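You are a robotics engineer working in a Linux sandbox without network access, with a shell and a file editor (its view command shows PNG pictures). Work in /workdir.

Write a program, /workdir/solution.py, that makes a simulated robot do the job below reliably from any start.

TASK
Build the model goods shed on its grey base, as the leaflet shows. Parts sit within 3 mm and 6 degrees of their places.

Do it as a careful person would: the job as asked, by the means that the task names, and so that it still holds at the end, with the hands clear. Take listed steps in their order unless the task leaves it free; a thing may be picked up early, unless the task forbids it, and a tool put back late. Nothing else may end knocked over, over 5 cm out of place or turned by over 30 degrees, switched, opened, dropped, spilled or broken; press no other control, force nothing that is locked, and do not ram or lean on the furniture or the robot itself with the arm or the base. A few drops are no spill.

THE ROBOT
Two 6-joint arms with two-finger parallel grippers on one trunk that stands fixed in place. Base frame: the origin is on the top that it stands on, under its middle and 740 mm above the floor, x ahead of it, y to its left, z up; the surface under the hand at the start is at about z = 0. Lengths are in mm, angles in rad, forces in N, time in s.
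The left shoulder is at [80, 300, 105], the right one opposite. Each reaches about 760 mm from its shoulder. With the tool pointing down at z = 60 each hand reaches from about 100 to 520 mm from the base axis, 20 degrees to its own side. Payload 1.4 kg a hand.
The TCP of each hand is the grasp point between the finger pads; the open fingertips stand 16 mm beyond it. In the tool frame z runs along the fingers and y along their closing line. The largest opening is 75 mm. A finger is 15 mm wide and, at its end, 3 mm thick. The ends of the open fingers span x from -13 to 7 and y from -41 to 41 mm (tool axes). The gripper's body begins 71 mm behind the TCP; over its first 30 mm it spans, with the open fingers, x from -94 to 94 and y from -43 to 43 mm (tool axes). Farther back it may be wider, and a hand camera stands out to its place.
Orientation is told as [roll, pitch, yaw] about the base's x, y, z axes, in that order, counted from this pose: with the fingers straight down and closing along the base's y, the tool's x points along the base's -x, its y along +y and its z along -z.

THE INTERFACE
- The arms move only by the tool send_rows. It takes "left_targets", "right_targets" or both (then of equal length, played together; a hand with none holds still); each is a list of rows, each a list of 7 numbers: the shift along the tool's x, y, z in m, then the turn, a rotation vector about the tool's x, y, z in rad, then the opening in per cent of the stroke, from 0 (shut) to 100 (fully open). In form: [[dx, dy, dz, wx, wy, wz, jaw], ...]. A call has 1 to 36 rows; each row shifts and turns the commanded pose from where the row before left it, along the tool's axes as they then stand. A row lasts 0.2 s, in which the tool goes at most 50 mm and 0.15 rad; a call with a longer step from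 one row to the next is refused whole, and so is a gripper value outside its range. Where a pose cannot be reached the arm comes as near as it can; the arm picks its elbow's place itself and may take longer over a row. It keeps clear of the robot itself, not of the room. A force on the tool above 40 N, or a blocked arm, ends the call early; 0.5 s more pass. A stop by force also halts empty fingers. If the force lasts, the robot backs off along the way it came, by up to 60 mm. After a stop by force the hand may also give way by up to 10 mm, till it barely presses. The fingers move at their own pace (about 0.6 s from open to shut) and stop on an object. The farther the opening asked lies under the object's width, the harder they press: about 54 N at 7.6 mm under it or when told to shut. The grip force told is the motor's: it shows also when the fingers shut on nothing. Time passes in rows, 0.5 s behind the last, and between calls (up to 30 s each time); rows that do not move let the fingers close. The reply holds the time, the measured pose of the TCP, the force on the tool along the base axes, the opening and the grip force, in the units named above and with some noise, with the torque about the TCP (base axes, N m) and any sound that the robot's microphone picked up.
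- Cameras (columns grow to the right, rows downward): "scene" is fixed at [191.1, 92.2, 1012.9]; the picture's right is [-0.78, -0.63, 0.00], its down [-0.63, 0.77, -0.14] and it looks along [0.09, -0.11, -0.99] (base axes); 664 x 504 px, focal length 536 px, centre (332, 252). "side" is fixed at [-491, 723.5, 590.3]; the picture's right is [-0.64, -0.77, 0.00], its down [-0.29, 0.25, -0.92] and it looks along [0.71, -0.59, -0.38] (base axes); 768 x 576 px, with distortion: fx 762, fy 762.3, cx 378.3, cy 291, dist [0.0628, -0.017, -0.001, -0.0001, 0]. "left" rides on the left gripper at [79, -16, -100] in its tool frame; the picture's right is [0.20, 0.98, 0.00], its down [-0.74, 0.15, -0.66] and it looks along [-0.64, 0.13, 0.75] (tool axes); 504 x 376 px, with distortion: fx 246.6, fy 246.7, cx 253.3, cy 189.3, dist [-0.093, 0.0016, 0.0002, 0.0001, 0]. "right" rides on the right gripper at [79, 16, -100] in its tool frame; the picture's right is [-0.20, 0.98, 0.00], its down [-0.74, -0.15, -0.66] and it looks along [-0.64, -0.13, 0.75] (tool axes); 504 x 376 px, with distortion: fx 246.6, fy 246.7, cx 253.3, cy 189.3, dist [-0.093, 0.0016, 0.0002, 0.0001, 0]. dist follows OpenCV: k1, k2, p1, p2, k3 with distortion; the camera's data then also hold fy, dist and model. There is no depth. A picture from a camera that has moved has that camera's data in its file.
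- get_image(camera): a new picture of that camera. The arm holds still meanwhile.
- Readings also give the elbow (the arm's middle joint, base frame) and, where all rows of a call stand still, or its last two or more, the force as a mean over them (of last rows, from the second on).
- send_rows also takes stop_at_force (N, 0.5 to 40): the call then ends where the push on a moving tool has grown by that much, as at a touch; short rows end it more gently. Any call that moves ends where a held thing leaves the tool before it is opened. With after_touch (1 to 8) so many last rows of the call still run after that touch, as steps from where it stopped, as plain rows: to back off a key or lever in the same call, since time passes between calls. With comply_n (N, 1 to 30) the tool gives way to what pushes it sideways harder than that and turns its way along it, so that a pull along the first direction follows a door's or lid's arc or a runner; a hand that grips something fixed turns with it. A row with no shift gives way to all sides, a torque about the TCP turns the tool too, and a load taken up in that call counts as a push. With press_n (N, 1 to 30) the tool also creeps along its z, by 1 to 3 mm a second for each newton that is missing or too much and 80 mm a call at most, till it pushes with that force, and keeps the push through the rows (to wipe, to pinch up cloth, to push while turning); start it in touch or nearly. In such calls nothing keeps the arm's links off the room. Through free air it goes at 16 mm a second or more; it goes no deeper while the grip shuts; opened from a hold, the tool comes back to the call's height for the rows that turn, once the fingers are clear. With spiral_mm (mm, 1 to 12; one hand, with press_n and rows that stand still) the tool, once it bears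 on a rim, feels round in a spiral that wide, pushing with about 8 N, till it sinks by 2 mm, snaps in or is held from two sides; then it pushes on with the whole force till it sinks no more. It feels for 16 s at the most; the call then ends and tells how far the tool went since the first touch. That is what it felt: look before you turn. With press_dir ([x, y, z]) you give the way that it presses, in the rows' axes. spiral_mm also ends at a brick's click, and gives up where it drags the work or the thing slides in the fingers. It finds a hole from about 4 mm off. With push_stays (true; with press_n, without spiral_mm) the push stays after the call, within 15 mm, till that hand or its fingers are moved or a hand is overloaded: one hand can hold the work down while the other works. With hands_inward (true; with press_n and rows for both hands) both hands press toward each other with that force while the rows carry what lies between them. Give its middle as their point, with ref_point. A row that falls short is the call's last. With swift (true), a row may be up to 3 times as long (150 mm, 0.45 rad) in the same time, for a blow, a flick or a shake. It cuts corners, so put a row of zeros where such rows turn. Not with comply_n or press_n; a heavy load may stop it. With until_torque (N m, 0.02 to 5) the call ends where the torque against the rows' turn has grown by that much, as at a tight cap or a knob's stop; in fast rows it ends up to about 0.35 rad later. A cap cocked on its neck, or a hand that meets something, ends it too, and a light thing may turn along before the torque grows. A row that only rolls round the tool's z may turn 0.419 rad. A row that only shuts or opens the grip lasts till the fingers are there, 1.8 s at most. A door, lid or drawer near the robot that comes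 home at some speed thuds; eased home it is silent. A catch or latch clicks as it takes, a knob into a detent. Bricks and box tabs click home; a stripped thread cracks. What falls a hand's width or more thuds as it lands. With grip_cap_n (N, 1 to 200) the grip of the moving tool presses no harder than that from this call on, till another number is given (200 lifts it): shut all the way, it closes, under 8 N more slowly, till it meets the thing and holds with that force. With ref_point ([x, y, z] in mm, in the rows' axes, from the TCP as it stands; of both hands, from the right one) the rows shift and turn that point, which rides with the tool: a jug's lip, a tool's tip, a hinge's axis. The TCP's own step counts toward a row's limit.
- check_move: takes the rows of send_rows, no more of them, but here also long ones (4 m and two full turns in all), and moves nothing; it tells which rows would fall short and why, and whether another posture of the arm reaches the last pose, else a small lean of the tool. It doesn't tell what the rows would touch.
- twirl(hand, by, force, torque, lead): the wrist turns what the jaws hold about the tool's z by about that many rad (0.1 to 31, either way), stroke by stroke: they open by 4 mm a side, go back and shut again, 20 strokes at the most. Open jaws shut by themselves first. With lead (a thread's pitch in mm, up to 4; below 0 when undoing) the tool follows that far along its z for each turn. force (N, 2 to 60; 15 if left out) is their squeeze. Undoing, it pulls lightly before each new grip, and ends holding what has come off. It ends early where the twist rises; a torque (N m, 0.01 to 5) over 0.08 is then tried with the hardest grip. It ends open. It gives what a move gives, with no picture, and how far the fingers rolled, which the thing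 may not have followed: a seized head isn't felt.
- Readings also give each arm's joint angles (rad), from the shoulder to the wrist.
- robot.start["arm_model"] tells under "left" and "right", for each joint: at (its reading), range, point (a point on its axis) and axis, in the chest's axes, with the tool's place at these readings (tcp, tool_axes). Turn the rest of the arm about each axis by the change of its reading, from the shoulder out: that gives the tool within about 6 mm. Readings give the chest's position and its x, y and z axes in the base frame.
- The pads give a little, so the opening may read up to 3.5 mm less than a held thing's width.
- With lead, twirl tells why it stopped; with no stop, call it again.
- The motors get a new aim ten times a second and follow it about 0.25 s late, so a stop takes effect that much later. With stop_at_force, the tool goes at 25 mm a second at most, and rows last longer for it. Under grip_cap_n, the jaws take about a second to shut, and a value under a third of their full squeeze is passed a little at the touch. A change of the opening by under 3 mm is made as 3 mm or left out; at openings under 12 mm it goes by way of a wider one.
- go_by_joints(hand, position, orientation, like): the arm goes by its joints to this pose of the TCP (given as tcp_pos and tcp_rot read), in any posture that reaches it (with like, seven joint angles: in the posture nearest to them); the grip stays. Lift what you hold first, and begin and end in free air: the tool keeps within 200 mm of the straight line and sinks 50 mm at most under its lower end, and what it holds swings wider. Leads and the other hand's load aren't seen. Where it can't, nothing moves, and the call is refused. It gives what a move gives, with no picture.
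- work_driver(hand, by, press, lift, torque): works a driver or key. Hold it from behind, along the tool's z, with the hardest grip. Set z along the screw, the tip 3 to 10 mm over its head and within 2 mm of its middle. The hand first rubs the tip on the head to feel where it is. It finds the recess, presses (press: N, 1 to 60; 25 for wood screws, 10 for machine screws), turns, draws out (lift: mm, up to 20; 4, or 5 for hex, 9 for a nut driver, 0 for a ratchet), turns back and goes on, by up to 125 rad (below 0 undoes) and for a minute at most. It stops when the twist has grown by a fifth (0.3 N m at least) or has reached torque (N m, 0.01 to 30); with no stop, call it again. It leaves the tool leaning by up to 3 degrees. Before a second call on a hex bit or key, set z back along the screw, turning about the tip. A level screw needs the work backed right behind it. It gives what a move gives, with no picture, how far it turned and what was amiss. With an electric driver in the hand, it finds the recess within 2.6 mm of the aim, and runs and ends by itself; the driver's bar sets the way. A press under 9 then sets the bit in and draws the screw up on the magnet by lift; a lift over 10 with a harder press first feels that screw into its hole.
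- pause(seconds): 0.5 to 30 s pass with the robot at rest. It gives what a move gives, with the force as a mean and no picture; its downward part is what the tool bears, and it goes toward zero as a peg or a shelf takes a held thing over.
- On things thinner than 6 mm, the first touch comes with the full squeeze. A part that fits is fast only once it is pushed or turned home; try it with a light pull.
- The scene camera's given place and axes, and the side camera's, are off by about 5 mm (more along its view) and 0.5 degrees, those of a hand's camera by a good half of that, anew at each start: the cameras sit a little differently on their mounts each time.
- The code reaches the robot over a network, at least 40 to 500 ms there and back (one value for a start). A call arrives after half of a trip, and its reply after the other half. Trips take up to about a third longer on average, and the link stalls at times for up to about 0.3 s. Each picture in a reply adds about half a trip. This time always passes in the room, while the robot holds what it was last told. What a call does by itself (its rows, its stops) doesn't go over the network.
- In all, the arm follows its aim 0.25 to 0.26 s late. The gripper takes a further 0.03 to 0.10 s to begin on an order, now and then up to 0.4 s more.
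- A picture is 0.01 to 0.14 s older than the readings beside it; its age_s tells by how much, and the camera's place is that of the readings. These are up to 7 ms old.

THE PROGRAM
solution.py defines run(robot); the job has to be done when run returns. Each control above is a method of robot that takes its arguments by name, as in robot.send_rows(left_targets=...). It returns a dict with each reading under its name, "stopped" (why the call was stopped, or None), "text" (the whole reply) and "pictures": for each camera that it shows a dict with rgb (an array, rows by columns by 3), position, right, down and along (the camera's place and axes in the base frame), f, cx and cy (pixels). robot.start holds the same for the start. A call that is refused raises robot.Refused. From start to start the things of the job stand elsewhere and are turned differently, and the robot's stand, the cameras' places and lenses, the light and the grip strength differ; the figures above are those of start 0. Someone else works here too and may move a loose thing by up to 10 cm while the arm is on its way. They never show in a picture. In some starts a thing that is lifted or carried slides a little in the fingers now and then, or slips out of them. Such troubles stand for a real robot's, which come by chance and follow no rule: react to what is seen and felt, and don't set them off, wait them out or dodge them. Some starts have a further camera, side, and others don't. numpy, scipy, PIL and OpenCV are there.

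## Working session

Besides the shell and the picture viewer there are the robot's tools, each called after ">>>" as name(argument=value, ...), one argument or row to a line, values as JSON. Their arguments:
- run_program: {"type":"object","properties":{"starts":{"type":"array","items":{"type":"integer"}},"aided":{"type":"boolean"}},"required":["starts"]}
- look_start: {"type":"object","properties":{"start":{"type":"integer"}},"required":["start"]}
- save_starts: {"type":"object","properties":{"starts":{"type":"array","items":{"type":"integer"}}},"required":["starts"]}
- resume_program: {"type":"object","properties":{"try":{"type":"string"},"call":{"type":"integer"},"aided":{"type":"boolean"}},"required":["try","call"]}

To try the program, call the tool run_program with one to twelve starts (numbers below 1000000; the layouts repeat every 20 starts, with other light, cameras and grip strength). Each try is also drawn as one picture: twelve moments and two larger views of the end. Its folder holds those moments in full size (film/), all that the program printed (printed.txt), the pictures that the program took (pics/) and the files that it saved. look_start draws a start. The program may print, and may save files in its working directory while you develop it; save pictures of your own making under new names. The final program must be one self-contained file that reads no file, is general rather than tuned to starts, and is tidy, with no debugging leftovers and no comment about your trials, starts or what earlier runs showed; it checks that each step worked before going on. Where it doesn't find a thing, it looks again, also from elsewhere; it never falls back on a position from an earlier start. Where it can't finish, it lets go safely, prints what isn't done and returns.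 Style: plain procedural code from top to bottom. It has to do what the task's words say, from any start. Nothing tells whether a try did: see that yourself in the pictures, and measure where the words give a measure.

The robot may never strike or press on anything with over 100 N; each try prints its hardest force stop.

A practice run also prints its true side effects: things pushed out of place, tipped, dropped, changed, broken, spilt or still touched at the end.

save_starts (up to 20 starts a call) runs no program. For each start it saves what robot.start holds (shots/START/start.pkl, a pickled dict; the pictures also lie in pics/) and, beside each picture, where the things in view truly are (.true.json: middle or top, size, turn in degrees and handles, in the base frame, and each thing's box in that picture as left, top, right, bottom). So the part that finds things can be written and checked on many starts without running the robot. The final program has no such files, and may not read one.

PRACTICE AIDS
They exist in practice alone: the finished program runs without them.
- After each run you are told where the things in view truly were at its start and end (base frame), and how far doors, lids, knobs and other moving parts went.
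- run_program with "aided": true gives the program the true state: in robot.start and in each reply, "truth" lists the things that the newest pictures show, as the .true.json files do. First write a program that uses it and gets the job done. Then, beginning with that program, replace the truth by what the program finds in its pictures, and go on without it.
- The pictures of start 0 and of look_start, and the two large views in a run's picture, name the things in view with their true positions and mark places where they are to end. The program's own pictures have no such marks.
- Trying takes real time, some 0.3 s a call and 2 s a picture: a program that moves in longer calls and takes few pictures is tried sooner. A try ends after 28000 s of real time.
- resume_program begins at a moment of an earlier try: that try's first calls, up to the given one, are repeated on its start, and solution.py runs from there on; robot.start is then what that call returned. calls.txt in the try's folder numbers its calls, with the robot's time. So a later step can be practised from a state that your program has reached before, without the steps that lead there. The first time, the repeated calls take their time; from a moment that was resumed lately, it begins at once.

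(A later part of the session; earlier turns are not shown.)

```bash
cd /workdir; cat dev/src/j_build.py dev/src/k_run.py
```

```text
# ---------------------------------------------------------------- taking and setting parts

GRIP_FORCE = 50.0
CLOSING = spread(0.2, 3.0, 0.2, 3.0, 0.2, 3.0)
BUMPED = spread(0.5, 0.5, 0.02, 0.01, 0.01, 0.3)
DRAGGED = spread(1.2, 0.3, 0.1, 0.05, 0.05, 0.2)
PRESSED = spread(1.0, 1.0, 1.5, 0.4, 0.4, 0.2)
RELEASED = spread(0.7, 0.7, 1.0, 1.2, 1.2, 1.2)
# How far off a part may be along its x and y and still enter its seat, if it is not a wall.
PLAY = {"post": (0.5, 0.5), "beam": (9.0, 1.0), "roof": (9.0, 3.0), "chimney": (0.7, 0.7), "vent": (0.6, 0.5),
        "barrel": (0.6, 0.6), "pot": (0.9, 0.9)}
SLIDING = ("beam", "roof")  # nothing centres these along the shed
# Ways into a seat, as the height over the rim, the shift and the lean in degrees. A wall dips one
# corner into its groove and is pushed over to that side, so that the other corner clears its post.
STRAIGHT = [(height, 0, 0) for height in (5, 4, 1.5, -1, -4, -6.5, -9)]
CORNER_FIRST = [(5, -1.5, 6), (3, -1.5, 6), (1, -1.5, 6), (-2, -1.5, 6), (-4.5, -1.5, 6), (-4.5, -1.5, 6), (-4.5, 1, 6),
                (-4.5, 1, 6), (-7.5, 1, 5.5), (-10, 0.6, 3), (-12, 0, 0)]


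def holds(hand):
    return ARMS[hand]["held"] is not None


def rise(robot, hand, height):
    """Lifts the hand straight up by this much, or as far as the joints and the things above it allow."""
    path = line(hand, where(hand), at(z=height) @ where(hand), 9.0)
    free = clearance(hand, np.nan_to_num([ARMS[hand]["q"], *path]), [ARMS[hand]["opening"]], obstacles(hand))
    usable = (room_in_joints(hand, path) > -0.01) & (free[1:] > min(free[0], 2) - 2.5)
    if not usable.all(): say("  rise cut", round(height), int(np.cumprod(usable).sum()), len(usable), free.min().round(1))
    return follow(robot, hand, path[np.cumprod(usable).astype(bool)], free=False)


def relax(robot, hand):
    """Takes the push off the arm without moving it."""
    arm = ARMS[hand]
    arm["side"] = np.zeros(6)
    send_aims(robot, hand, [arm["read"] + arm["bias"]], 1)


def approach(robot, hand, name, grasp, height, within):
    """Brings the open hand to this height over its grasp, looking and correcting till it is about that near.
    Where that takes long, it lifts the fingertips off whatever they may drag on."""
    for patience in (1.0, 1.2, 1.7, 2.3, 3.0):
        goal = at(z=height) @ where(name) @ grasp
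        say("  approach", round(height), six(offset(where(hand), goal)), six(doubt(name, hand)))
        if length(goal[:3, 3] - where(hand)[:3, 3]) < within * patience:
            return True
        if patience > 1.5 and not height:
            go_straight(robot, hand, at(z=4) @ goal)
        moved = go_straight(robot, hand, goal)
        if not (look(robot, hand, name if height else None) and moved) or where(hand)[2, 3] > goal[2, 3] + 12:
            break
    return False


def take(robot, hand, name, grasp, lean, width):
    """Picks a part up. True if the hand holds it."""
    arm, grip, reach = ARMS[hand], hand + " grip", grasp @ lean
    lift = headroom(name, where(name), reach)
    arm.update(jaw=width + JAW_ROOM, width=width)
    if not (travel(robot, hand, joints_at(hand, at(z=lift) @ where(name) @ reach)) and look(robot, hand, name)
            and approach(robot, hand, name, reach, lift, 3.5)):
        return False
    lying, tight = lean_of(where(name)) > 45 * DEG, width + JAW_ROOM > STROKE
    near = (not tight or approach(robot, hand, name, reach, 10, 1.2)) and approach(robot, hand, name, reach, 0, 1.5)
    if near:
        if lying:
            go_straight(robot, hand, at(z=-2.5) @ where(name) @ reach, free=False)
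        relax(robot, hand)
        set_jaws(robot, hand, 0, grip_cap_n=GRIP_FORCE)
        send_aims(robot, hand, [], 4)
    say("  opening", arm["opening"], width)
    if not (near and width - 4 < arm["opening"] < width + 2):
        set_jaws(robot, hand, width + JAW_ROOM)
        rise(robot, hand, lift)
        FRAMES[name]["sure"] = False
        return False
    if FRAMES[name]["parent"]:
        loosen(FRAMES[name]["parent"], BUMPED)
    put(grip, grasp, np.zeros((6, 6)), name)
    hang(grip, hand)
    put(name, inverse(grasp), np.zeros((6, 6)), grip)
    loosen(grip, CLOSING)
    settle(grip, np.eye(4), (30, 0.15, 30, 0.3, 30, 0.4), hand)
    say("  grip", six(offset(np.eye(4), FRAMES[grip]["T"])), six(doubt(grip, hand)))
    arm["held"] = name
    rise(robot, hand, max(30, 100 - where(name)[2, 3]))
    return holds(hand)


def insert(robot, hand, name, support, seat, entry):
    """Brings the held part down into its seat; where it meets the rim, lifts it and aims where
    the seat is likeliest to be after all. True if it has gone in."""
    form, slides = FRAMES[name]["form"], support and name in SLIDING

    def corner(side):
        return at(side * form["high"][0])

    def poses(path, side, aside=(0, 0)):
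        """The part's poses along a path of its lower corner on this side."""
        heights, shifts, leans = np.array(path, float).T
        part = corner(side) @ at(side * shifts + aside[0], aside[1], yaw=0 * shifts) @ turn("y", side * leans * DEG) @ corner(-side)
        return at(z=np.maximum(entry + heights, -4), yaw=0 * heights) @ pose_of((support, seat)) @ part

    def joints(*way):
        return joints_at(hand, poses(*way) @ where(hand, name))

    def height():
        return (apply(where(name), form["outline"]) - apply(pose_of((support, seat)), form["outline"]))[:, 2].max()

    def watch():
        seen = holds(hand) and look(robot, hand, support, may_hide=True, room=max(height(), 0))
        say("  seen", seen, six(offset(seat, where(name, support))), round(height(), 1), doubt(name, support)[:3], "grip", six(offset(np.eye(4), FRAMES[hand + " grip"]["T"])))
        return seen

    def lower(path):
        """Returns how high the part has stopped, by the readings or the picture, whichever says higher; None if unseen."""
        follow(robot, hand, path, free=False)
        say("  lowered, by readings", six(offset(seat, where(name, support))), round(height(), 1), aim, side, "missed", missed)
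        felt = height()
        loosen(hand, PRESSED)
        for thing in lineage(support):
            loosen(thing, DRAGGED if thing in SLIDING else BUMPED)
        seen = watch()
        loosen(hand, PRESSED)
        return max(felt, height()) if seen else None

    near = 1 if where(hand + " camera", name)[0, 3] > 0 else -1
    sides = (near, -near, 0) if support and name in RACK_SLOTS else (0,)
    side = max(sides, key=lambda side: min(room_in_joints(hand, joints(CORNER_FIRST, side)).min(), 0.02))
    path = CORNER_FIRST if side else STRAIGHT
    asides = np.array(list(itertools.product((0, -12, 12), repeat=2)))
    hovers = np.array([joints([(gap, *path[0][1:]) for gap in (30, 20, 10)], side, aside) for aside in asides])
    free = clearance(hand, np.nan_to_num(hovers), [ARMS[hand]["width"]], obstacles(hand), load_of(hand))
    worth = 1000 * np.minimum(room_in_joints(hand, hovers), 0.02) + np.minimum(free, 18) - 0.3 * length(asides)[:, None]
    if not (travel(robot, hand, hovers.reshape(-1, 6)[worth.argmax()]) and watch()):
        return False
    entered, play = max(entry / 2, entry - 4.5), PLAY.get(kind_of(name), (1.3, 2.0) if side else (0.6, 2.0))
    aims = np.array(list(itertools.product(np.linspace(-2.5, 2.5, 21), repeat=2)))
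    hits = np.exp(-np.square((aims[:, None] - aims) / np.hypot(play, 0.5)).sum(2))
    chances, drift = (1 + np.square(aims / 0.9).sum(1)) ** -2, np.zeros(2)
    for attempt in range(10):
        aim = aims[(hits @ chances).argmax()] - drift
        follow(robot, hand, np.linspace(ARMS[hand]["q"], joints(path, side, aim)[0], 5)[1:])
        if not watch() or attempt and height() > entry + 15:
            say("NOTE unseen or blocked", name, attempt + 1)
            return False
        follow(robot, hand, joints(path, side, aim)[1:3], free=False)
        missed = 0.7 * offset(poses(path, side, aim)[2] @ corner(side), where(name) @ corner(side))[:2]
        stop = lower(joints(path, side, aim)[3:]) if holds(hand) else None
        for _ in range(2):
            if stop is not None and 3 < stop < entered:
                heights = np.linspace(height() - entry, -4 - entry, int(abs(height()) / 6) + 2)[1:]
                stop = lower(joints([(z, 0, 0) for z in heights], 0, aim))
        if stop is None:
            say("NOTE unseen", name, attempt + 1)
            return False
        if slides:
            missed[0] = offset(seat, where(name, support))[0] - aim[0]
        if stop < min(3.5 + 0.3 * attempt, entry / 2) and not (slides and abs(aim[0] + missed[0]) > 0.9 + 0.2 * attempt):
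            say("TAPS", name, attempt + 1)
            return True
        drift = np.clip(drift + 0.5 * (missed - drift), -2.5, 2.5)
        chances *= 1 - 0.8 * (stop > entered) * np.exp(-np.square((aims - aim - missed) / play).sum(1))
        loosen(hand + " grip", 2 * CREEP)
        rise(robot, hand, entry + 12 - height())
    return False


def let_go(robot, hand, support):
    """Opens the fingers, leaves the part on this support, lifts the hand off it and looks at it.
    A finger that lies under the part is drawn out first."""
    arm = ARMS[hand]
    name = arm["held"]
    relax(robot, hand)
    hang(name, support)
    loosen(name, RELEASED)
    arm["held"] = None
    set_jaws(robot, hand, arm["width"] + JAW_ROOM)
    if abs(where(hand)[2, 1]) > 0.5:
        go_straight(robot, hand, where(hand) @ at(z=-40), free=False)
    rise(robot, hand, headroom(name, where(name), where(hand, name)))
    look(robot, hand, name)


def deliver(robot, hand, place):
    """Sets the held part into this place and lets it go; where that fails, lifts it clear again."""
    name = ARMS[hand]["held"]
    if insert(robot, hand, name, *place):
        let_go(robot, hand, place[0])
    elif holds(hand):
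        SETBACKS[hand].append(pose_of(place) @ where(hand, name))
        rise(robot, hand, max(place[2] + 10 + pose_of(place)[2, 3] - where(name)[2, 3], 5))


def set_aside(robot, hand):
    """Puts down what the hand holds, in a spare place or else on whatever is below it."""
    for _ in range(4):
        if holds(hand):
            say("NOTE aside", ARMS[hand]["held"])
            deliver(robot, hand, spare_place(hand, ARMS[hand]["held"]))
    if holds(hand):
        path = line(hand, where(hand), at(z=-300) @ where(hand), 3.0)
        free = clearance(hand, path, [ARMS[hand]["width"]], obstacles(hand), load_of(hand)) > 0
        follow(robot, hand, path[np.cumprod(free).astype(bool)], free=False)
        let_go(robot, hand, None)


def drag(robot, name, hand, tool, shift):
    """Presses the shut fingertips lightly on a part and draws it along the table."""
    touch, ARMS[hand]["jaw"] = inverse(where(name)) @ tool, 0
    if travel(robot, hand, joints_at(hand, at(z=30) @ tool)) and look(robot, hand, name) and approach(robot, hand, name, touch, 30, 3.5):
        pressed = at(z=-8) @ where(name) @ touch
        go_straight(robot, hand, pressed, free=False)
        say("  pressed", six(offset(where(hand), pressed)))
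        go_straight(robot, hand, at(*shift) @ pressed, 5.0, free=False)
        say("  dragged", six(offset(where(hand), at(*shift) @ pressed)))
        rise(robot, hand, 40)
        put(name, at(*shift) @ where(name), TUMBLED)


def move_part(robot, name, goal):
    """Makes one move of a part toward its goal. One that does not go in is put down for a new grasp."""
    freeing = plan_drag(name)
    if freeing:
        return drag(robot, name, *freeing)
    move = plan_move(name, goal)
    if not move:
        return
    hand, grasp, lean, width, place = move
    tool = where(name) @ grasp @ lean
    if take(robot, hand, name, grasp, lean, width):
        deliver(robot, hand, place)
        set_aside(robot, hand)
    else:
        SETBACKS[hand].append(tool)


# ---------------------------------------------------------------- the job

# The leaflet's steps: each part with what it sits on, its seat there, and how far above the seat it enters.
STEPS = {
    **{f"post {number}": ("base", at(x, y, 5), 13) for number, (x, y) in enumerate(SOCKETS, 1)},
    "partition": ("base", at(-10, 0, DECK, np.pi / 2), 61.5),
    "gable 1": ("base", at(-78, 0, DECK, np.pi / 2), 61.5),
    "gable 2": ("base", at(58, 0, DECK, np.pi / 2), 61.5),
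    "plain": ("base", at(-44, 40, DECK), 61.5),
    "window 1": ("base", at(24, 40, DECK), 61.5),
    "door": ("base", at(-44, -40, DECK), 61.5),
    "window 2": ("base", at(24, -40, DECK), 61.5),
    "beam": ("base", at(-10, 0, 98), 12),
    "roof": ("base", at(-10, 0, 75), 12),
    "chimney": ("roof", at(50, 0, 43.2), 9),
    "vent": ("roof", at(-47, 0, 43.2), 9),
    "barrel": ("base", at(85, -36, 12.2), 5.8),
    "pot": ("chimney", at(0, 0, 36), 5.7),
}


def nearest_seat(name):
    support, seat, _ = STEPS[name]
    return min(seat @ symmetries(name), key=lambda T: length(offset(T, where(name, support))[3:]))


def seated(name, slack=2.1):
    """Whether the part has been seen in its seat; one that can slide there may be off along the shed by this slack."""
    miss = offset(nearest_seat(name), where(name, STEPS[name][0]))
    return (FRAMES[name]["sure"] and name in things() and abs(miss[0]) < (slack if name in SLIDING else 3.2) and abs(miss[1]) < 3.2
            and -5 < miss[2] < 3.2 and length(miss[3:5]) < 5.5 * DEG and (abs(miss[5]) < 5.5 * DEG or len(symmetries(name)) > 4))


def build_step(robot, name):
    """Sets one part, in several moves if need be. True if it has been seen in its seat."""
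    support, slack = STEPS[name][0], 2.1
    for moves in range(12):
        if not all(FRAMES[thing]["sure"] or locate(robot, thing) for thing in (support, name)):
            break
        if name not in RACKED and FRAMES[name]["parent"] == support:
            gauge(robot, name, support)
        say("  seated?", name, FRAMES[name]["sure"], six(offset(nearest_seat(name), where(name, support))), six(doubt(name, support)))
        if seated(name, slack):
            hang(name, support)
            along, about = 5 if name in SLIDING else 0.5, 1.5 if len(symmetries(name)) < 5 else 30
            settle(name, nearest_seat(name), (along, 0.5, 0.4, 0.4, 0.4, about), support)
            return True
        if FRAMES[name]["sure"]:
            move_part(robot, name, STEPS[name])
            slack = min(1.3 + 0.2 * moves, 2.1)
    return False


def undone():
    """The parts that do not show in their seats, in the leaflet's order, apart from those that the roof covers."""
    names = list(STEPS)
    return [name for name in names[names.index("roof") if FRAMES["roof"]["parent"] else 0:] if not seated(name)]


def build(robot):
    """Takes up the first step that is undone till none is, and then checks that the roof has not slid meanwhile."""
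    for _ in range(3 * len(STEPS)):
        name = (undone() + ["roof"])[0]
        checkpoint(robot, name)
        if not build_step(robot, name) or name == "roof" and not undone():
            return


def run(robot):
    if not survey(robot):
        print("Not done: the kit is not to be seen.")
        return
    try:
        for name in ("post rack", "wall rack", *LOOSE):
            locate(robot, name)
        build(robot)
    except robot.Refused as refusal:
        print("The robot refused a move:", refusal)
    for hand in HANDS:
        set_aside(robot, hand)
        park(robot, hand)
    print("Not done: " + ", ".join(undone()) if undone() else "The shed is built.")
```

```bash
cd /workdir; cat dev/src/a_math.py dev/src/b_shapes.py dev/src/c_parts.py dev/src/d_map.py
```

```text
"""Builds the model goods shed as its leaflet shows. Lengths are in mm, angles in rad.

The fixed camera finds the parts. The hand cameras then fit solid models of the parts to the
edges in their pictures, which tells where the hand, the held part and its seat truly are.
"""
import itertools

import cv2
import numpy as np
from scipy.spatial import ConvexHull
from scipy.spatial.transform import Rotation

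DEG = np.pi / 180
RANDOM = np.random.default_rng(1)


# ---------------------------------------------------------------- poses

def rotation(vector):
    return cv2.Rodrigues(np.asarray(vector, float))[0]


def rotation_vector(R):
    return Rotation.from_matrix(R).as_rotvec()


def pose(R, p=(0, 0, 0)):
    T = np.zeros(np.shape(R)[:-2] + (4, 4))
    T[..., :3, :3], T[..., :3, 3], T[..., 3, 3] = R, p, 1
    return T


def turn(axis, angles):
    """The poses that are turned by these angles about the axis "x", "y" or "z"."""
    i, j = {"x": (1, 2), "y": (2, 0), "z": (0, 1)}[axis]
    T = np.zeros(np.shape(angles) + (4, 4)) + np.eye(4)
    T[..., i, i] = T[..., j, j] = np.cos(angles)
    T[..., j, i], T[..., i, j] = np.sin(angles), -np.sin(angles)
    return T


def at(x=0.0, y=0.0, z=0.0, yaw=0.0):
    T = turn("z", yaw)
    T[..., 0, 3], T[..., 1, 3], T[..., 2, 3] = x, y, z
    return T


def inverse(T):
    return np.linalg.inv(T)


def apply(T, points):
    return np.asarray(points, float) @ np.swapaxes(T[..., :3, :3], -1, -2) + T[..., None, :3, 3]


def nudge(six):
    """The pose of a shift and a turn."""
    return pose(rotation(six[3:]), six[:3])


def offset(A, B):
    """The shift and turn that lead from pose A to pose B, in the axes of A."""
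    D = inverse(A) @ B
    return np.r_[D[:3, 3], rotation_vector(D[:3, :3])]


def yaw_of(T):
    return np.arctan2(T[1, 0] - T[0, 1], T[0, 0] + T[1, 1])


def lean_of(T):
    return np.arccos(np.clip(T[2, 2], -1, 1))


def spread(x, y, z, roll, pitch, yaw):
    """The covariance of a pose, from deviations in mm and degrees."""
    return np.diag(np.square([x, y, z, roll * DEG, pitch * DEG, yaw * DEG]))


def length(v):
    return np.linalg.norm(v, axis=-1)


def unit(v):
    return v / np.maximum(length(v), 1e-9)[..., None]


# ---------------------------------------------------------------- solid models

# The usual colour of each paint on a face that looks up, and on an upright face.
PAINTS = {
    "table": ((224, 184, 154), (224, 184, 154)),
    "mat": ((105, 110, 76), (105, 110, 76)),
    "stone": ((170, 137, 114), (54, 37, 22)),
    "hole": ((76, 56, 42), (36, 24, 16)),
    "step": ((222, 175, 129), (120, 85, 55)),
    "rack": ((152, 100, 53), (71, 38, 11)),
    "post": ((58, 31, 19), (48, 23, 12)),
    "brick": ((150, 58, 34), (92, 28, 12)),
    "cream": ((203, 157, 118), (122, 87, 53)),
    "green": ((70, 72, 36), (40, 38, 12)),
    "pane": ((90, 62, 44), (62, 39, 24)),
    "beam": ((148, 93, 46), (80, 45, 15)),
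    "slate": ((75, 61, 56), (44, 31, 26)),
    "ridge": ((169, 69, 32), (98, 26, 8)),
    "lead": ((102, 79, 68), (58, 39, 29)),
    "zinc": ((190, 150, 120), (120, 89, 62)),
    "lid": ((88, 72, 68), (60, 46, 42)),
    "flue": ((128, 90, 56), (90, 60, 35)),
    "soot": ((72, 38, 24), (40, 22, 12)),
    "clay": ((203, 104, 55), (107, 36, 7)),
    "blue": ((75, 83, 99), (36, 36, 45)),
    "paper": ((202, 166, 139), (202, 166, 139)),
    "print": ((132, 101, 79), (132, 101, 79)),
    "ink": ((70, 49, 37), (70, 49, 37)),
    "finger": ((52, 36, 27), (46, 31, 22)),
}
PAINT_NAMES = list(PAINTS)
PAINT_COLOURS = np.array(list(PAINTS.values()), float)


def solid(points, paint):
    """The convex solid round these points."""
    points = np.array(points, float)
    hull = ConvexHull(points)
    planes = hull.equations[np.unique(hull.equations.round(4) + 0.0, axis=0, return_index=True)[1]]
    corners = points[hull.vertices]
    lies_on = np.abs(corners @ planes[:, :3].T + planes[:, 3]) < 0.02
    edges = [(corners[i], corners[j]) for i, j in itertools.combinations(range(len(corners)), 2)
             if (lies_on[i] & lies_on[j]).sum() > 1]
    bounds = np.c_[np.r_[np.eye(3), -np.eye(3)], np.r_[-corners.max(0), corners.min(0)]]
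    faces = np.c_[points[hull.simplices].reshape(-1, 9), hull.equations[:, :3], np.full(len(hull.simplices), PAINT_NAMES.index(paint))]
    return {"planes": planes, "paint": PAINT_NAMES.index(paint), "edges": edges, "corners": corners, "faces": faces,
            "fence": np.unique(np.r_[planes, bounds].round(4) + 0.0, axis=0)}


def box(xs, ys, zs, paint):
    return solid(list(itertools.product(xs, ys, zs)), paint)


def stack(levels, paint):
    """The solid round level oblongs on the z axis, each given by its length, width and height."""
    return solid([(a * x / 2, b * y / 2, z) for x, y, z in levels for a in (-1, 1) for b in (-1, 1)], paint)


def block(x, y, zs, paint):
    """A box of this length and width, centred on the z axis."""
    return stack([(x, y, z) for z in zs], paint)


def drum(radius, zs, paint, chamfer=0.0, sides=20):
    rings = {(radius - chamfer, zs[0]), (radius, zs[0] + chamfer), (radius, zs[1])}
    return solid([(r * np.cos(a), r * np.sin(a), z) for a in np.arange(sides) * 2 * np.pi / sides for r, z in rings], paint)


def prism(xs, section, paint):
    """A section in y and z, mirrored in y and drawn out along x."""
    return solid([(x, side * y, z) for x in xs for y, z in section for side in (-1, 1)], paint)


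def plate(outline, thickness, paint):
    """An outline in x and z, made thick along y."""
    return solid([(x, y, z) for x, z in outline for y in (-thickness / 2, thickness / 2)], paint)


def faint(part):
    """The same solid with edges too soft to be fitted."""
    return {**part, "edges": []}


def pierced(xs, ys, zs, holes, floor, paint, floor_paint="hole"):
    """A slab with oblong holes (x0, x1, y0, y1) that reach down to the floor, as boxes."""
    solids = [box(xs, ys, (zs[0], floor), paint)]
    cuts = sorted({*ys, *(y for hole in holes for y in hole[2:])})
    for y0, y1 in zip(cuts, cuts[1:]):
        gaps = sorted(x for hole in holes if hole[2] <= y0 < hole[3] for x in hole[:2])
        ends = [xs[0], *gaps, xs[1]]
        solids += [box(span, (y0, y1), (floor, zs[1]), paint) for span in zip(ends[::2], ends[1::2])]
    return solids + [box(hole[:2], hole[2:], (floor, floor + 0.05), floor_paint) for hole in holes]


def along_edges(solids, pitch):
    """Points strewn along the edges of solids, each with its edge's direction and number."""
    strewn = []
    for number, (a, b) in enumerate(edge for s in solids for edge in s["edges"]):
        count = int(length(b - a) / pitch + 0.3)
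        strewn += [(*(a + (b - a) * (k + 0.5) / count), *unit(b - a), number) for k in range(count)]
    return np.reshape(strewn, (-1, 7))


def over_faces(solids, count=1500):
    """Points strewn evenly over the faces of solids, each with its face's normal and paint."""
    faces = np.concatenate([s["faces"] for s in solids])
    areas = length(np.cross(faces[:, 3:6] - faces[:, :3], faces[:, 6:9] - faces[:, :3]))
    faces = RANDOM.choice(faces, count, p=areas / areas.sum())
    return np.c_[np.einsum("nk,nkc->nc", RANDOM.dirichlet((1, 1, 1), count), faces[:, :9].reshape(-1, 3, 3)), faces[:, 9:]]


def shape(solids, hulls=None, pitch=1.5, above=-1e3):
    """Packs solids for ray casting and for fitting their edges above this height.
    The hulls are plainer solids to keep clear of."""
    width = max(len(s["planes"]) for s in solids)
    planes = np.tile([0, 0, 0, -1.0], (len(solids), width, 1))
    for i, s in enumerate(solids):
        planes[i, :len(s["planes"])] = s["planes"]

    def outside(points):
        return (np.einsum("nc,skc->nsk", points, planes[..., :3]) + planes[..., 3]).max(2).min(1) > -0.02

    strewn, skin = along_edges(solids, pitch), over_faces(solids)
    strewn, skin = strewn[outside(strewn[:, :3]) & (strewn[:, 2] > above)], skin[outside(skin[:, :3] + 0.04 * skin[:, 3:6])]
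    corners = np.concatenate([s["corners"] for s in solids])
    low, high = corners.min(0), corners.max(0)
    hulls = [box(*zip(low, high), "lead")] if hulls is None else hulls
    return {"planes": planes, "paints": np.array([s["paint"] for s in solids]), "strewn": strewn, "skin": skin,
            "low": low, "high": high, "hulls": [s["fence"] for s in hulls], "pieces": [s["fence"] for s in solids],
            "outline": np.concatenate([along_edges(hulls, 16.0)[:, :3], *(s["corners"] for s in hulls)])}


# ---------------------------------------------------------------- the kit

FINGER_SECTIONS = [(13.7, 7, -4, -0.3, 2.5), (0.2, 7.5, -15.8, -0.5, 4.5), (-13.5, 7.5, -27.9, 0.3, 7),
                   (-57.7, 7.6, -68.0, 3.2, 25.0), (-62.0, 7.6, -90.0, 3.2, 25.0)]  # z, front, back, inside, outside
SOCKETS = [(x, y) for x in (-78, -10, 58) for y in (-40, 40)]
RACK_HOLES = [(x, y) for x in (25, -25) for y in (48, 0, -48)]
RACK_SLOTS = {"door": (-69, -48), "window 1": (-23, -48), "window 2": (23, -48), "plain": (69, -48),
              "partition": (-69, 42), "gable 1": (0, 42), "gable 2": (69, 42)}
RACKED = {**{f"post {number}": ("post rack", at(*hole, 4)) for number, hole in enumerate(RACK_HOLES, 1)},
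          **{name: ("wall rack", at(*slot, 4, np.pi / 2)) for name, slot in RACK_SLOTS.items()}}
LOOSE = ("base", "roof", "beam", "chimney", "barrel", "vent", "pot")
DECK = 18.0


def finger(side):
    solids = [solid([(x, side * y, z) for z, *xy in pair for x in xy[:2] for y in xy[2:]], "finger")
              for pair in zip(FINGER_SECTIONS, FINGER_SECTIONS[1:])]
    return shape(solids + [box((-90, 9), sorted((-60 * side, 25 * side)), (-100, -60), "finger")], above=-45)


def oblongs(middles, x_size, y_size):
    return [(x - x_size / 2, x + x_size / 2, y - y_size / 2, y + y_size / 2) for x, y in middles]


def base():
    slab = pierced((-101.9, 101.9), (-61.9, 61.9), (0, DECK), oblongs(SOCKETS, 16.7, 16.7), 5, "stone")
    step = box((-63.9, -24.2), (-57.9, -48.7), (DECK, 20), "step")
    return shape([*slab, step], [block(204, 124, (0, DECK), "stone")], above=1)


def wall_rack():
    slots = list(RACK_SLOTS.values())
    return shape(pierced((-81.9, 81.9), (-85, 85), (0, 13.7), oblongs(slots[:4], 7.6, 61.1) + oblongs(slots[4:], 7.6, 73.3), 4, "rack"))


def post():
    ribs = [(3.5, 14), (3.5, 70), (5, 74.5)]
    solids = [block(16, 16, (0, 14), "post"), stack([(8.6, 8.6, 14), (8.6, 8.6, 70), (7.8, 7.8, 74.5)], "post")]
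    return shape(solids + [solid([(a * x, b * y, z) for w, z in ribs for x in (w, 8) for y in (w, 8)], "post")
                           for a in (-1, 1) for b in (-1, 1)])


def panel(*joinery):
    return shape([block(58.8, 5.5, (0, 61), "cream"), block(55.9, 5.6, (0, 59.2), "brick"), *joinery])


def notched(half, eaves, peak, notch, floor, thickness, paint):
    """The solids of a gable-shaped plate with a notch in its peak."""
    wall = [(side * x, z) for x, z in ((half, 0), (half, eaves), (notch, floor)) for side in (-1, 1)]
    horns = [[(side * half, eaves), (side * notch, peak), (side * notch, eaves)] for side in (-1, 1)]
    return [plate(outline, thickness, paint) for outline in (wall, *horns)]


def gable(thickness, *facing):
    hull = plate([(side * x, z) for x, z in ((35.5, 0), (35.5, 71.3), (5.5, 92.2)) for side in (-1, 1)], 6, "cream")
    return shape([*notched(35.4, 71.2, 92.2, 5.5, 80, thickness, "cream"), *facing], [hull])


def roof():
    slopes = [solid([(x, a * y, z) for x in (-82, 82) for y, z in ((56.2, 4.2), (54, 0), (0, 43.1), (0, 39.7))], "slate") for a in (-1, 1)]
    ridge = [prism(xs, ((6, 39.1), (6, 47.8), (3.2, 50.3)), "ridge") for xs in ((-82, -62), (-36, 36), (62, 82))]
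    collars = [part for x, dx, dy in ((-47, 14.9, 10.9), (50, 13.9, 13.9))
               for part in pierced((x - dx, x + dx), (-dy, dy), (34, 52.1), oblongs([(x, 0)], 2 * dx - 6.7, 2 * dy - 6.7), 43.2, "lead", "lead")]
    hulls = [prism((-82, 82), ((56, 0), (56, 3), (0, 42)), "slate"), block(164, 12, (38, 50), "ridge")]
    return shape(slopes + ridge + collars, hulls + [box((x - 14, x + 14), (-14, 14), (34, 52), "lead") for x in (-49, 49)])


def leaflet():
    def patch(ys, heights, proud, paint):
        return solid(apply(turn("y", 30 * DEG), list(itertools.product((-proud, 1), ys, heights))), paint)

    sketches = [patch((y - 30, y + 30), (h - 18, h + 18), 0.1, "print") for y in (-150, -50, 50, 150) for h in (38, 125, 213)]
    return shape([patch((-211, 211), (1.2, 303), 0, "paper"), patch((-196.5, -105.8), (17.5, 73), 0.2, "ink"),
                  *map(faint, [patch((-85, -10), (22, 72), 0.2, "ink"), *sketches])],
                 [plate([(-3, 0), (149, 266), (250, 0)], 427, "paper")], pitch=4.0)


FINGERS = {side: finger(side) for side in (-1, 1)}
FORMS = {
    "mat": shape([block(326, 640, (0.4, 0.7), "mat")], pitch=4.0),
    "leaflet": leaflet(),
    "base": base(),
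    "post rack": shape(pierced((-41.9, 41.9), (-67.8, 67.8), (0, 13.7), oblongs(RACK_HOLES, 18.1, 18.1), 4, "rack")),
    "wall rack": wall_rack(),
    "post": post(),
    "plain": panel(),
    "window": panel(faint(block(26.3, 5.9, (25.2, 49.7), "pane")), block(29, 9.7, (22.7, 25.2), "cream")),
    "door": panel(block(30.1, 6.4, (0, 42.5), "green"), block(33.9, 11.4, (42.5, 47), "cream")),
    "gable": gable(5.5, *notched(34, 70.1, 89.7, 5.7, 76.7, 5.6, "brick")),
    "partition": gable(5.85),
    "beam": shape([prism((-76, 76), ((4.1, 0), (5, 4), (5, 11.4), (0, 15)), "beam")]),
    "roof": roof(),
    "chimney": shape([stack([(17.9, 17.9, 0), (19.8, 19.8, 1), (19.8, 19.8, 8.9)], "cream"), block(19.8, 19.8, (8.9, 32.8), "brick"),
                      block(21.8, 21.8, (32.8, 41.7), "cream"), drum(6.4, (41.7, 41.75), "flue")]),
    "vent": shape([stack([(19.6, 11.9, 0), (22, 14.3, 1.2), (22, 14.3, 24.5)], "zinc"), faint(block(18.3, 14.4, (10.3, 21.1), "pane")),
                   stack([(25.4, 16.9, 24.5), (11, 0, 31)], "lid")]),
    "barrel": shape([drum(10.7, (0, 29.8), "blue", 1.0)]),
    "pot": shape([drum(6.05, (0, 20), "clay", 1.5), drum(6.7, (20, 22), "clay"), drum(4.2, (22, 22.05), "soot")]),
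}
# In how many ways each kind of thing looks the same when it is turned about its upright axis, if not in two.
WAYS = {"post": 4, "chimney": 4, "barrel": 36, "pot": 18, "roof": 1, "base": 1, "wall rack": 1}


def kind_of(name):
    return name.rstrip(" 0123456789")


def symmetries(name):
    ways = WAYS.get(kind_of(name), 2)
    return turn("z", np.arange(ways) * 2 * np.pi / ways)


# ---------------------------------------------------------------- the map

# Every thing, arm and camera is a frame with a pose in its parent. COV tells how sure all these
# poses are: each frame has six rows in it, and so has each set of an arm's joint errors.
FRAMES = {}
COV = np.zeros((330, 330))


def put(name, T, cov, parent=None, form=None):
    """Enters a frame anew, forgetting what was known of its pose."""
    frame = FRAMES.setdefault(name, {"rows": slice(6 * len(FRAMES), 6 * len(FRAMES) + 6), "form": form})
    rows = frame["rows"]
    frame.update(T=T, parent=parent, gain=np.eye(len(COV))[rows], errors=np.zeros(6), absent=False, sure=False)
    COV[rows, :] = COV[:, rows] = 0
    COV[rows, rows] = cov


def loosen(name, cov):
    rows = FRAMES[name]["rows"]
    COV[rows, rows] += cov


def lineage(name):
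    return [name] + lineage(FRAMES[name]["parent"]) if name else []


def where(name, seen_from=None):
    frame = FRAMES[name]
    T = where(frame["parent"]) @ frame["T"] if frame["parent"] else frame["T"]
    return inverse(where(seen_from)) @ T if seen_from else T


def things():
    return [name for name, frame in FRAMES.items() if frame["form"] and not any(FRAMES[other]["absent"] for other in lineage(name))]


def family(name):
    """A thing and all that stands on it."""
    return [other for other in things() if name in lineage(other)]


def scenery():
    """The things that do not ride on a hand."""
    return [name for name in things() if not set(lineage(name)) & set(HANDS)]


def rates(name, seen_from=None):
    """How the pose of a frame, as seen from another, changes with each row of the map."""
    total = np.zeros((6, len(COV)))
    for other in set(lineage(name)) ^ set(lineage(seen_from)):
        X = where(name, other)
        back = X[:3, :3].T
        carried = np.block([[back, back @ np.cross(np.eye(3), X[:3, 3]).T], [np.zeros((3, 3)), back]])
        total += (1 if other in lineage(name) else -1) * carried @ FRAMES[other]["gain"]
    return total


def doubt(name, seen_from=None):
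    """The deviations of the pose of a frame, as seen from another."""
    A = rates(name, seen_from)
    return np.sqrt(np.diag(A @ COV @ A.T))


def hang(name, parent):
    """From now on the frame moves with this parent."""
    A, rows = rates(name, parent), FRAMES[name]["rows"]
    COV[rows, :] = A @ COV
    COV[:, rows] = COV @ A.T
    FRAMES[name].update(T=where(name, parent), parent=parent)


def correct(step):
    """Nudges all frames and joint errors by their rows of this step."""
    for frame in FRAMES.values():
        frame["T"] = frame["T"] @ nudge(step[frame["rows"]])
        frame["errors"] = frame["errors"] + step[frame["rows"]]
    for hand in HANDS:
        place_arm(hand)


def learn(A, misses, cov):
    """Takes in that the quantities with the rates A are larger by these misses than mapped."""
    gain = COV @ A.T @ np.linalg.inv(A @ COV @ A.T + cov)
    COV[:] -= gain @ A @ COV
    COV[:] = (COV + COV.T) / 2
    correct(gain @ misses)


def settle(name, T, deviations, seen_from=None):
    """Takes in that a frame has this pose, within these deviations in its own axes."""
    learn(rates(name, seen_from), offset(where(name, seen_from), T), spread(*deviations))


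def remember():
    return COV.copy(), {name: dict(frame) for name, frame in FRAMES.items()}


def recall(memory):
    COV[:] = memory[0]
    for name, frame in memory[1].items():
        FRAMES[name].update(frame)
```

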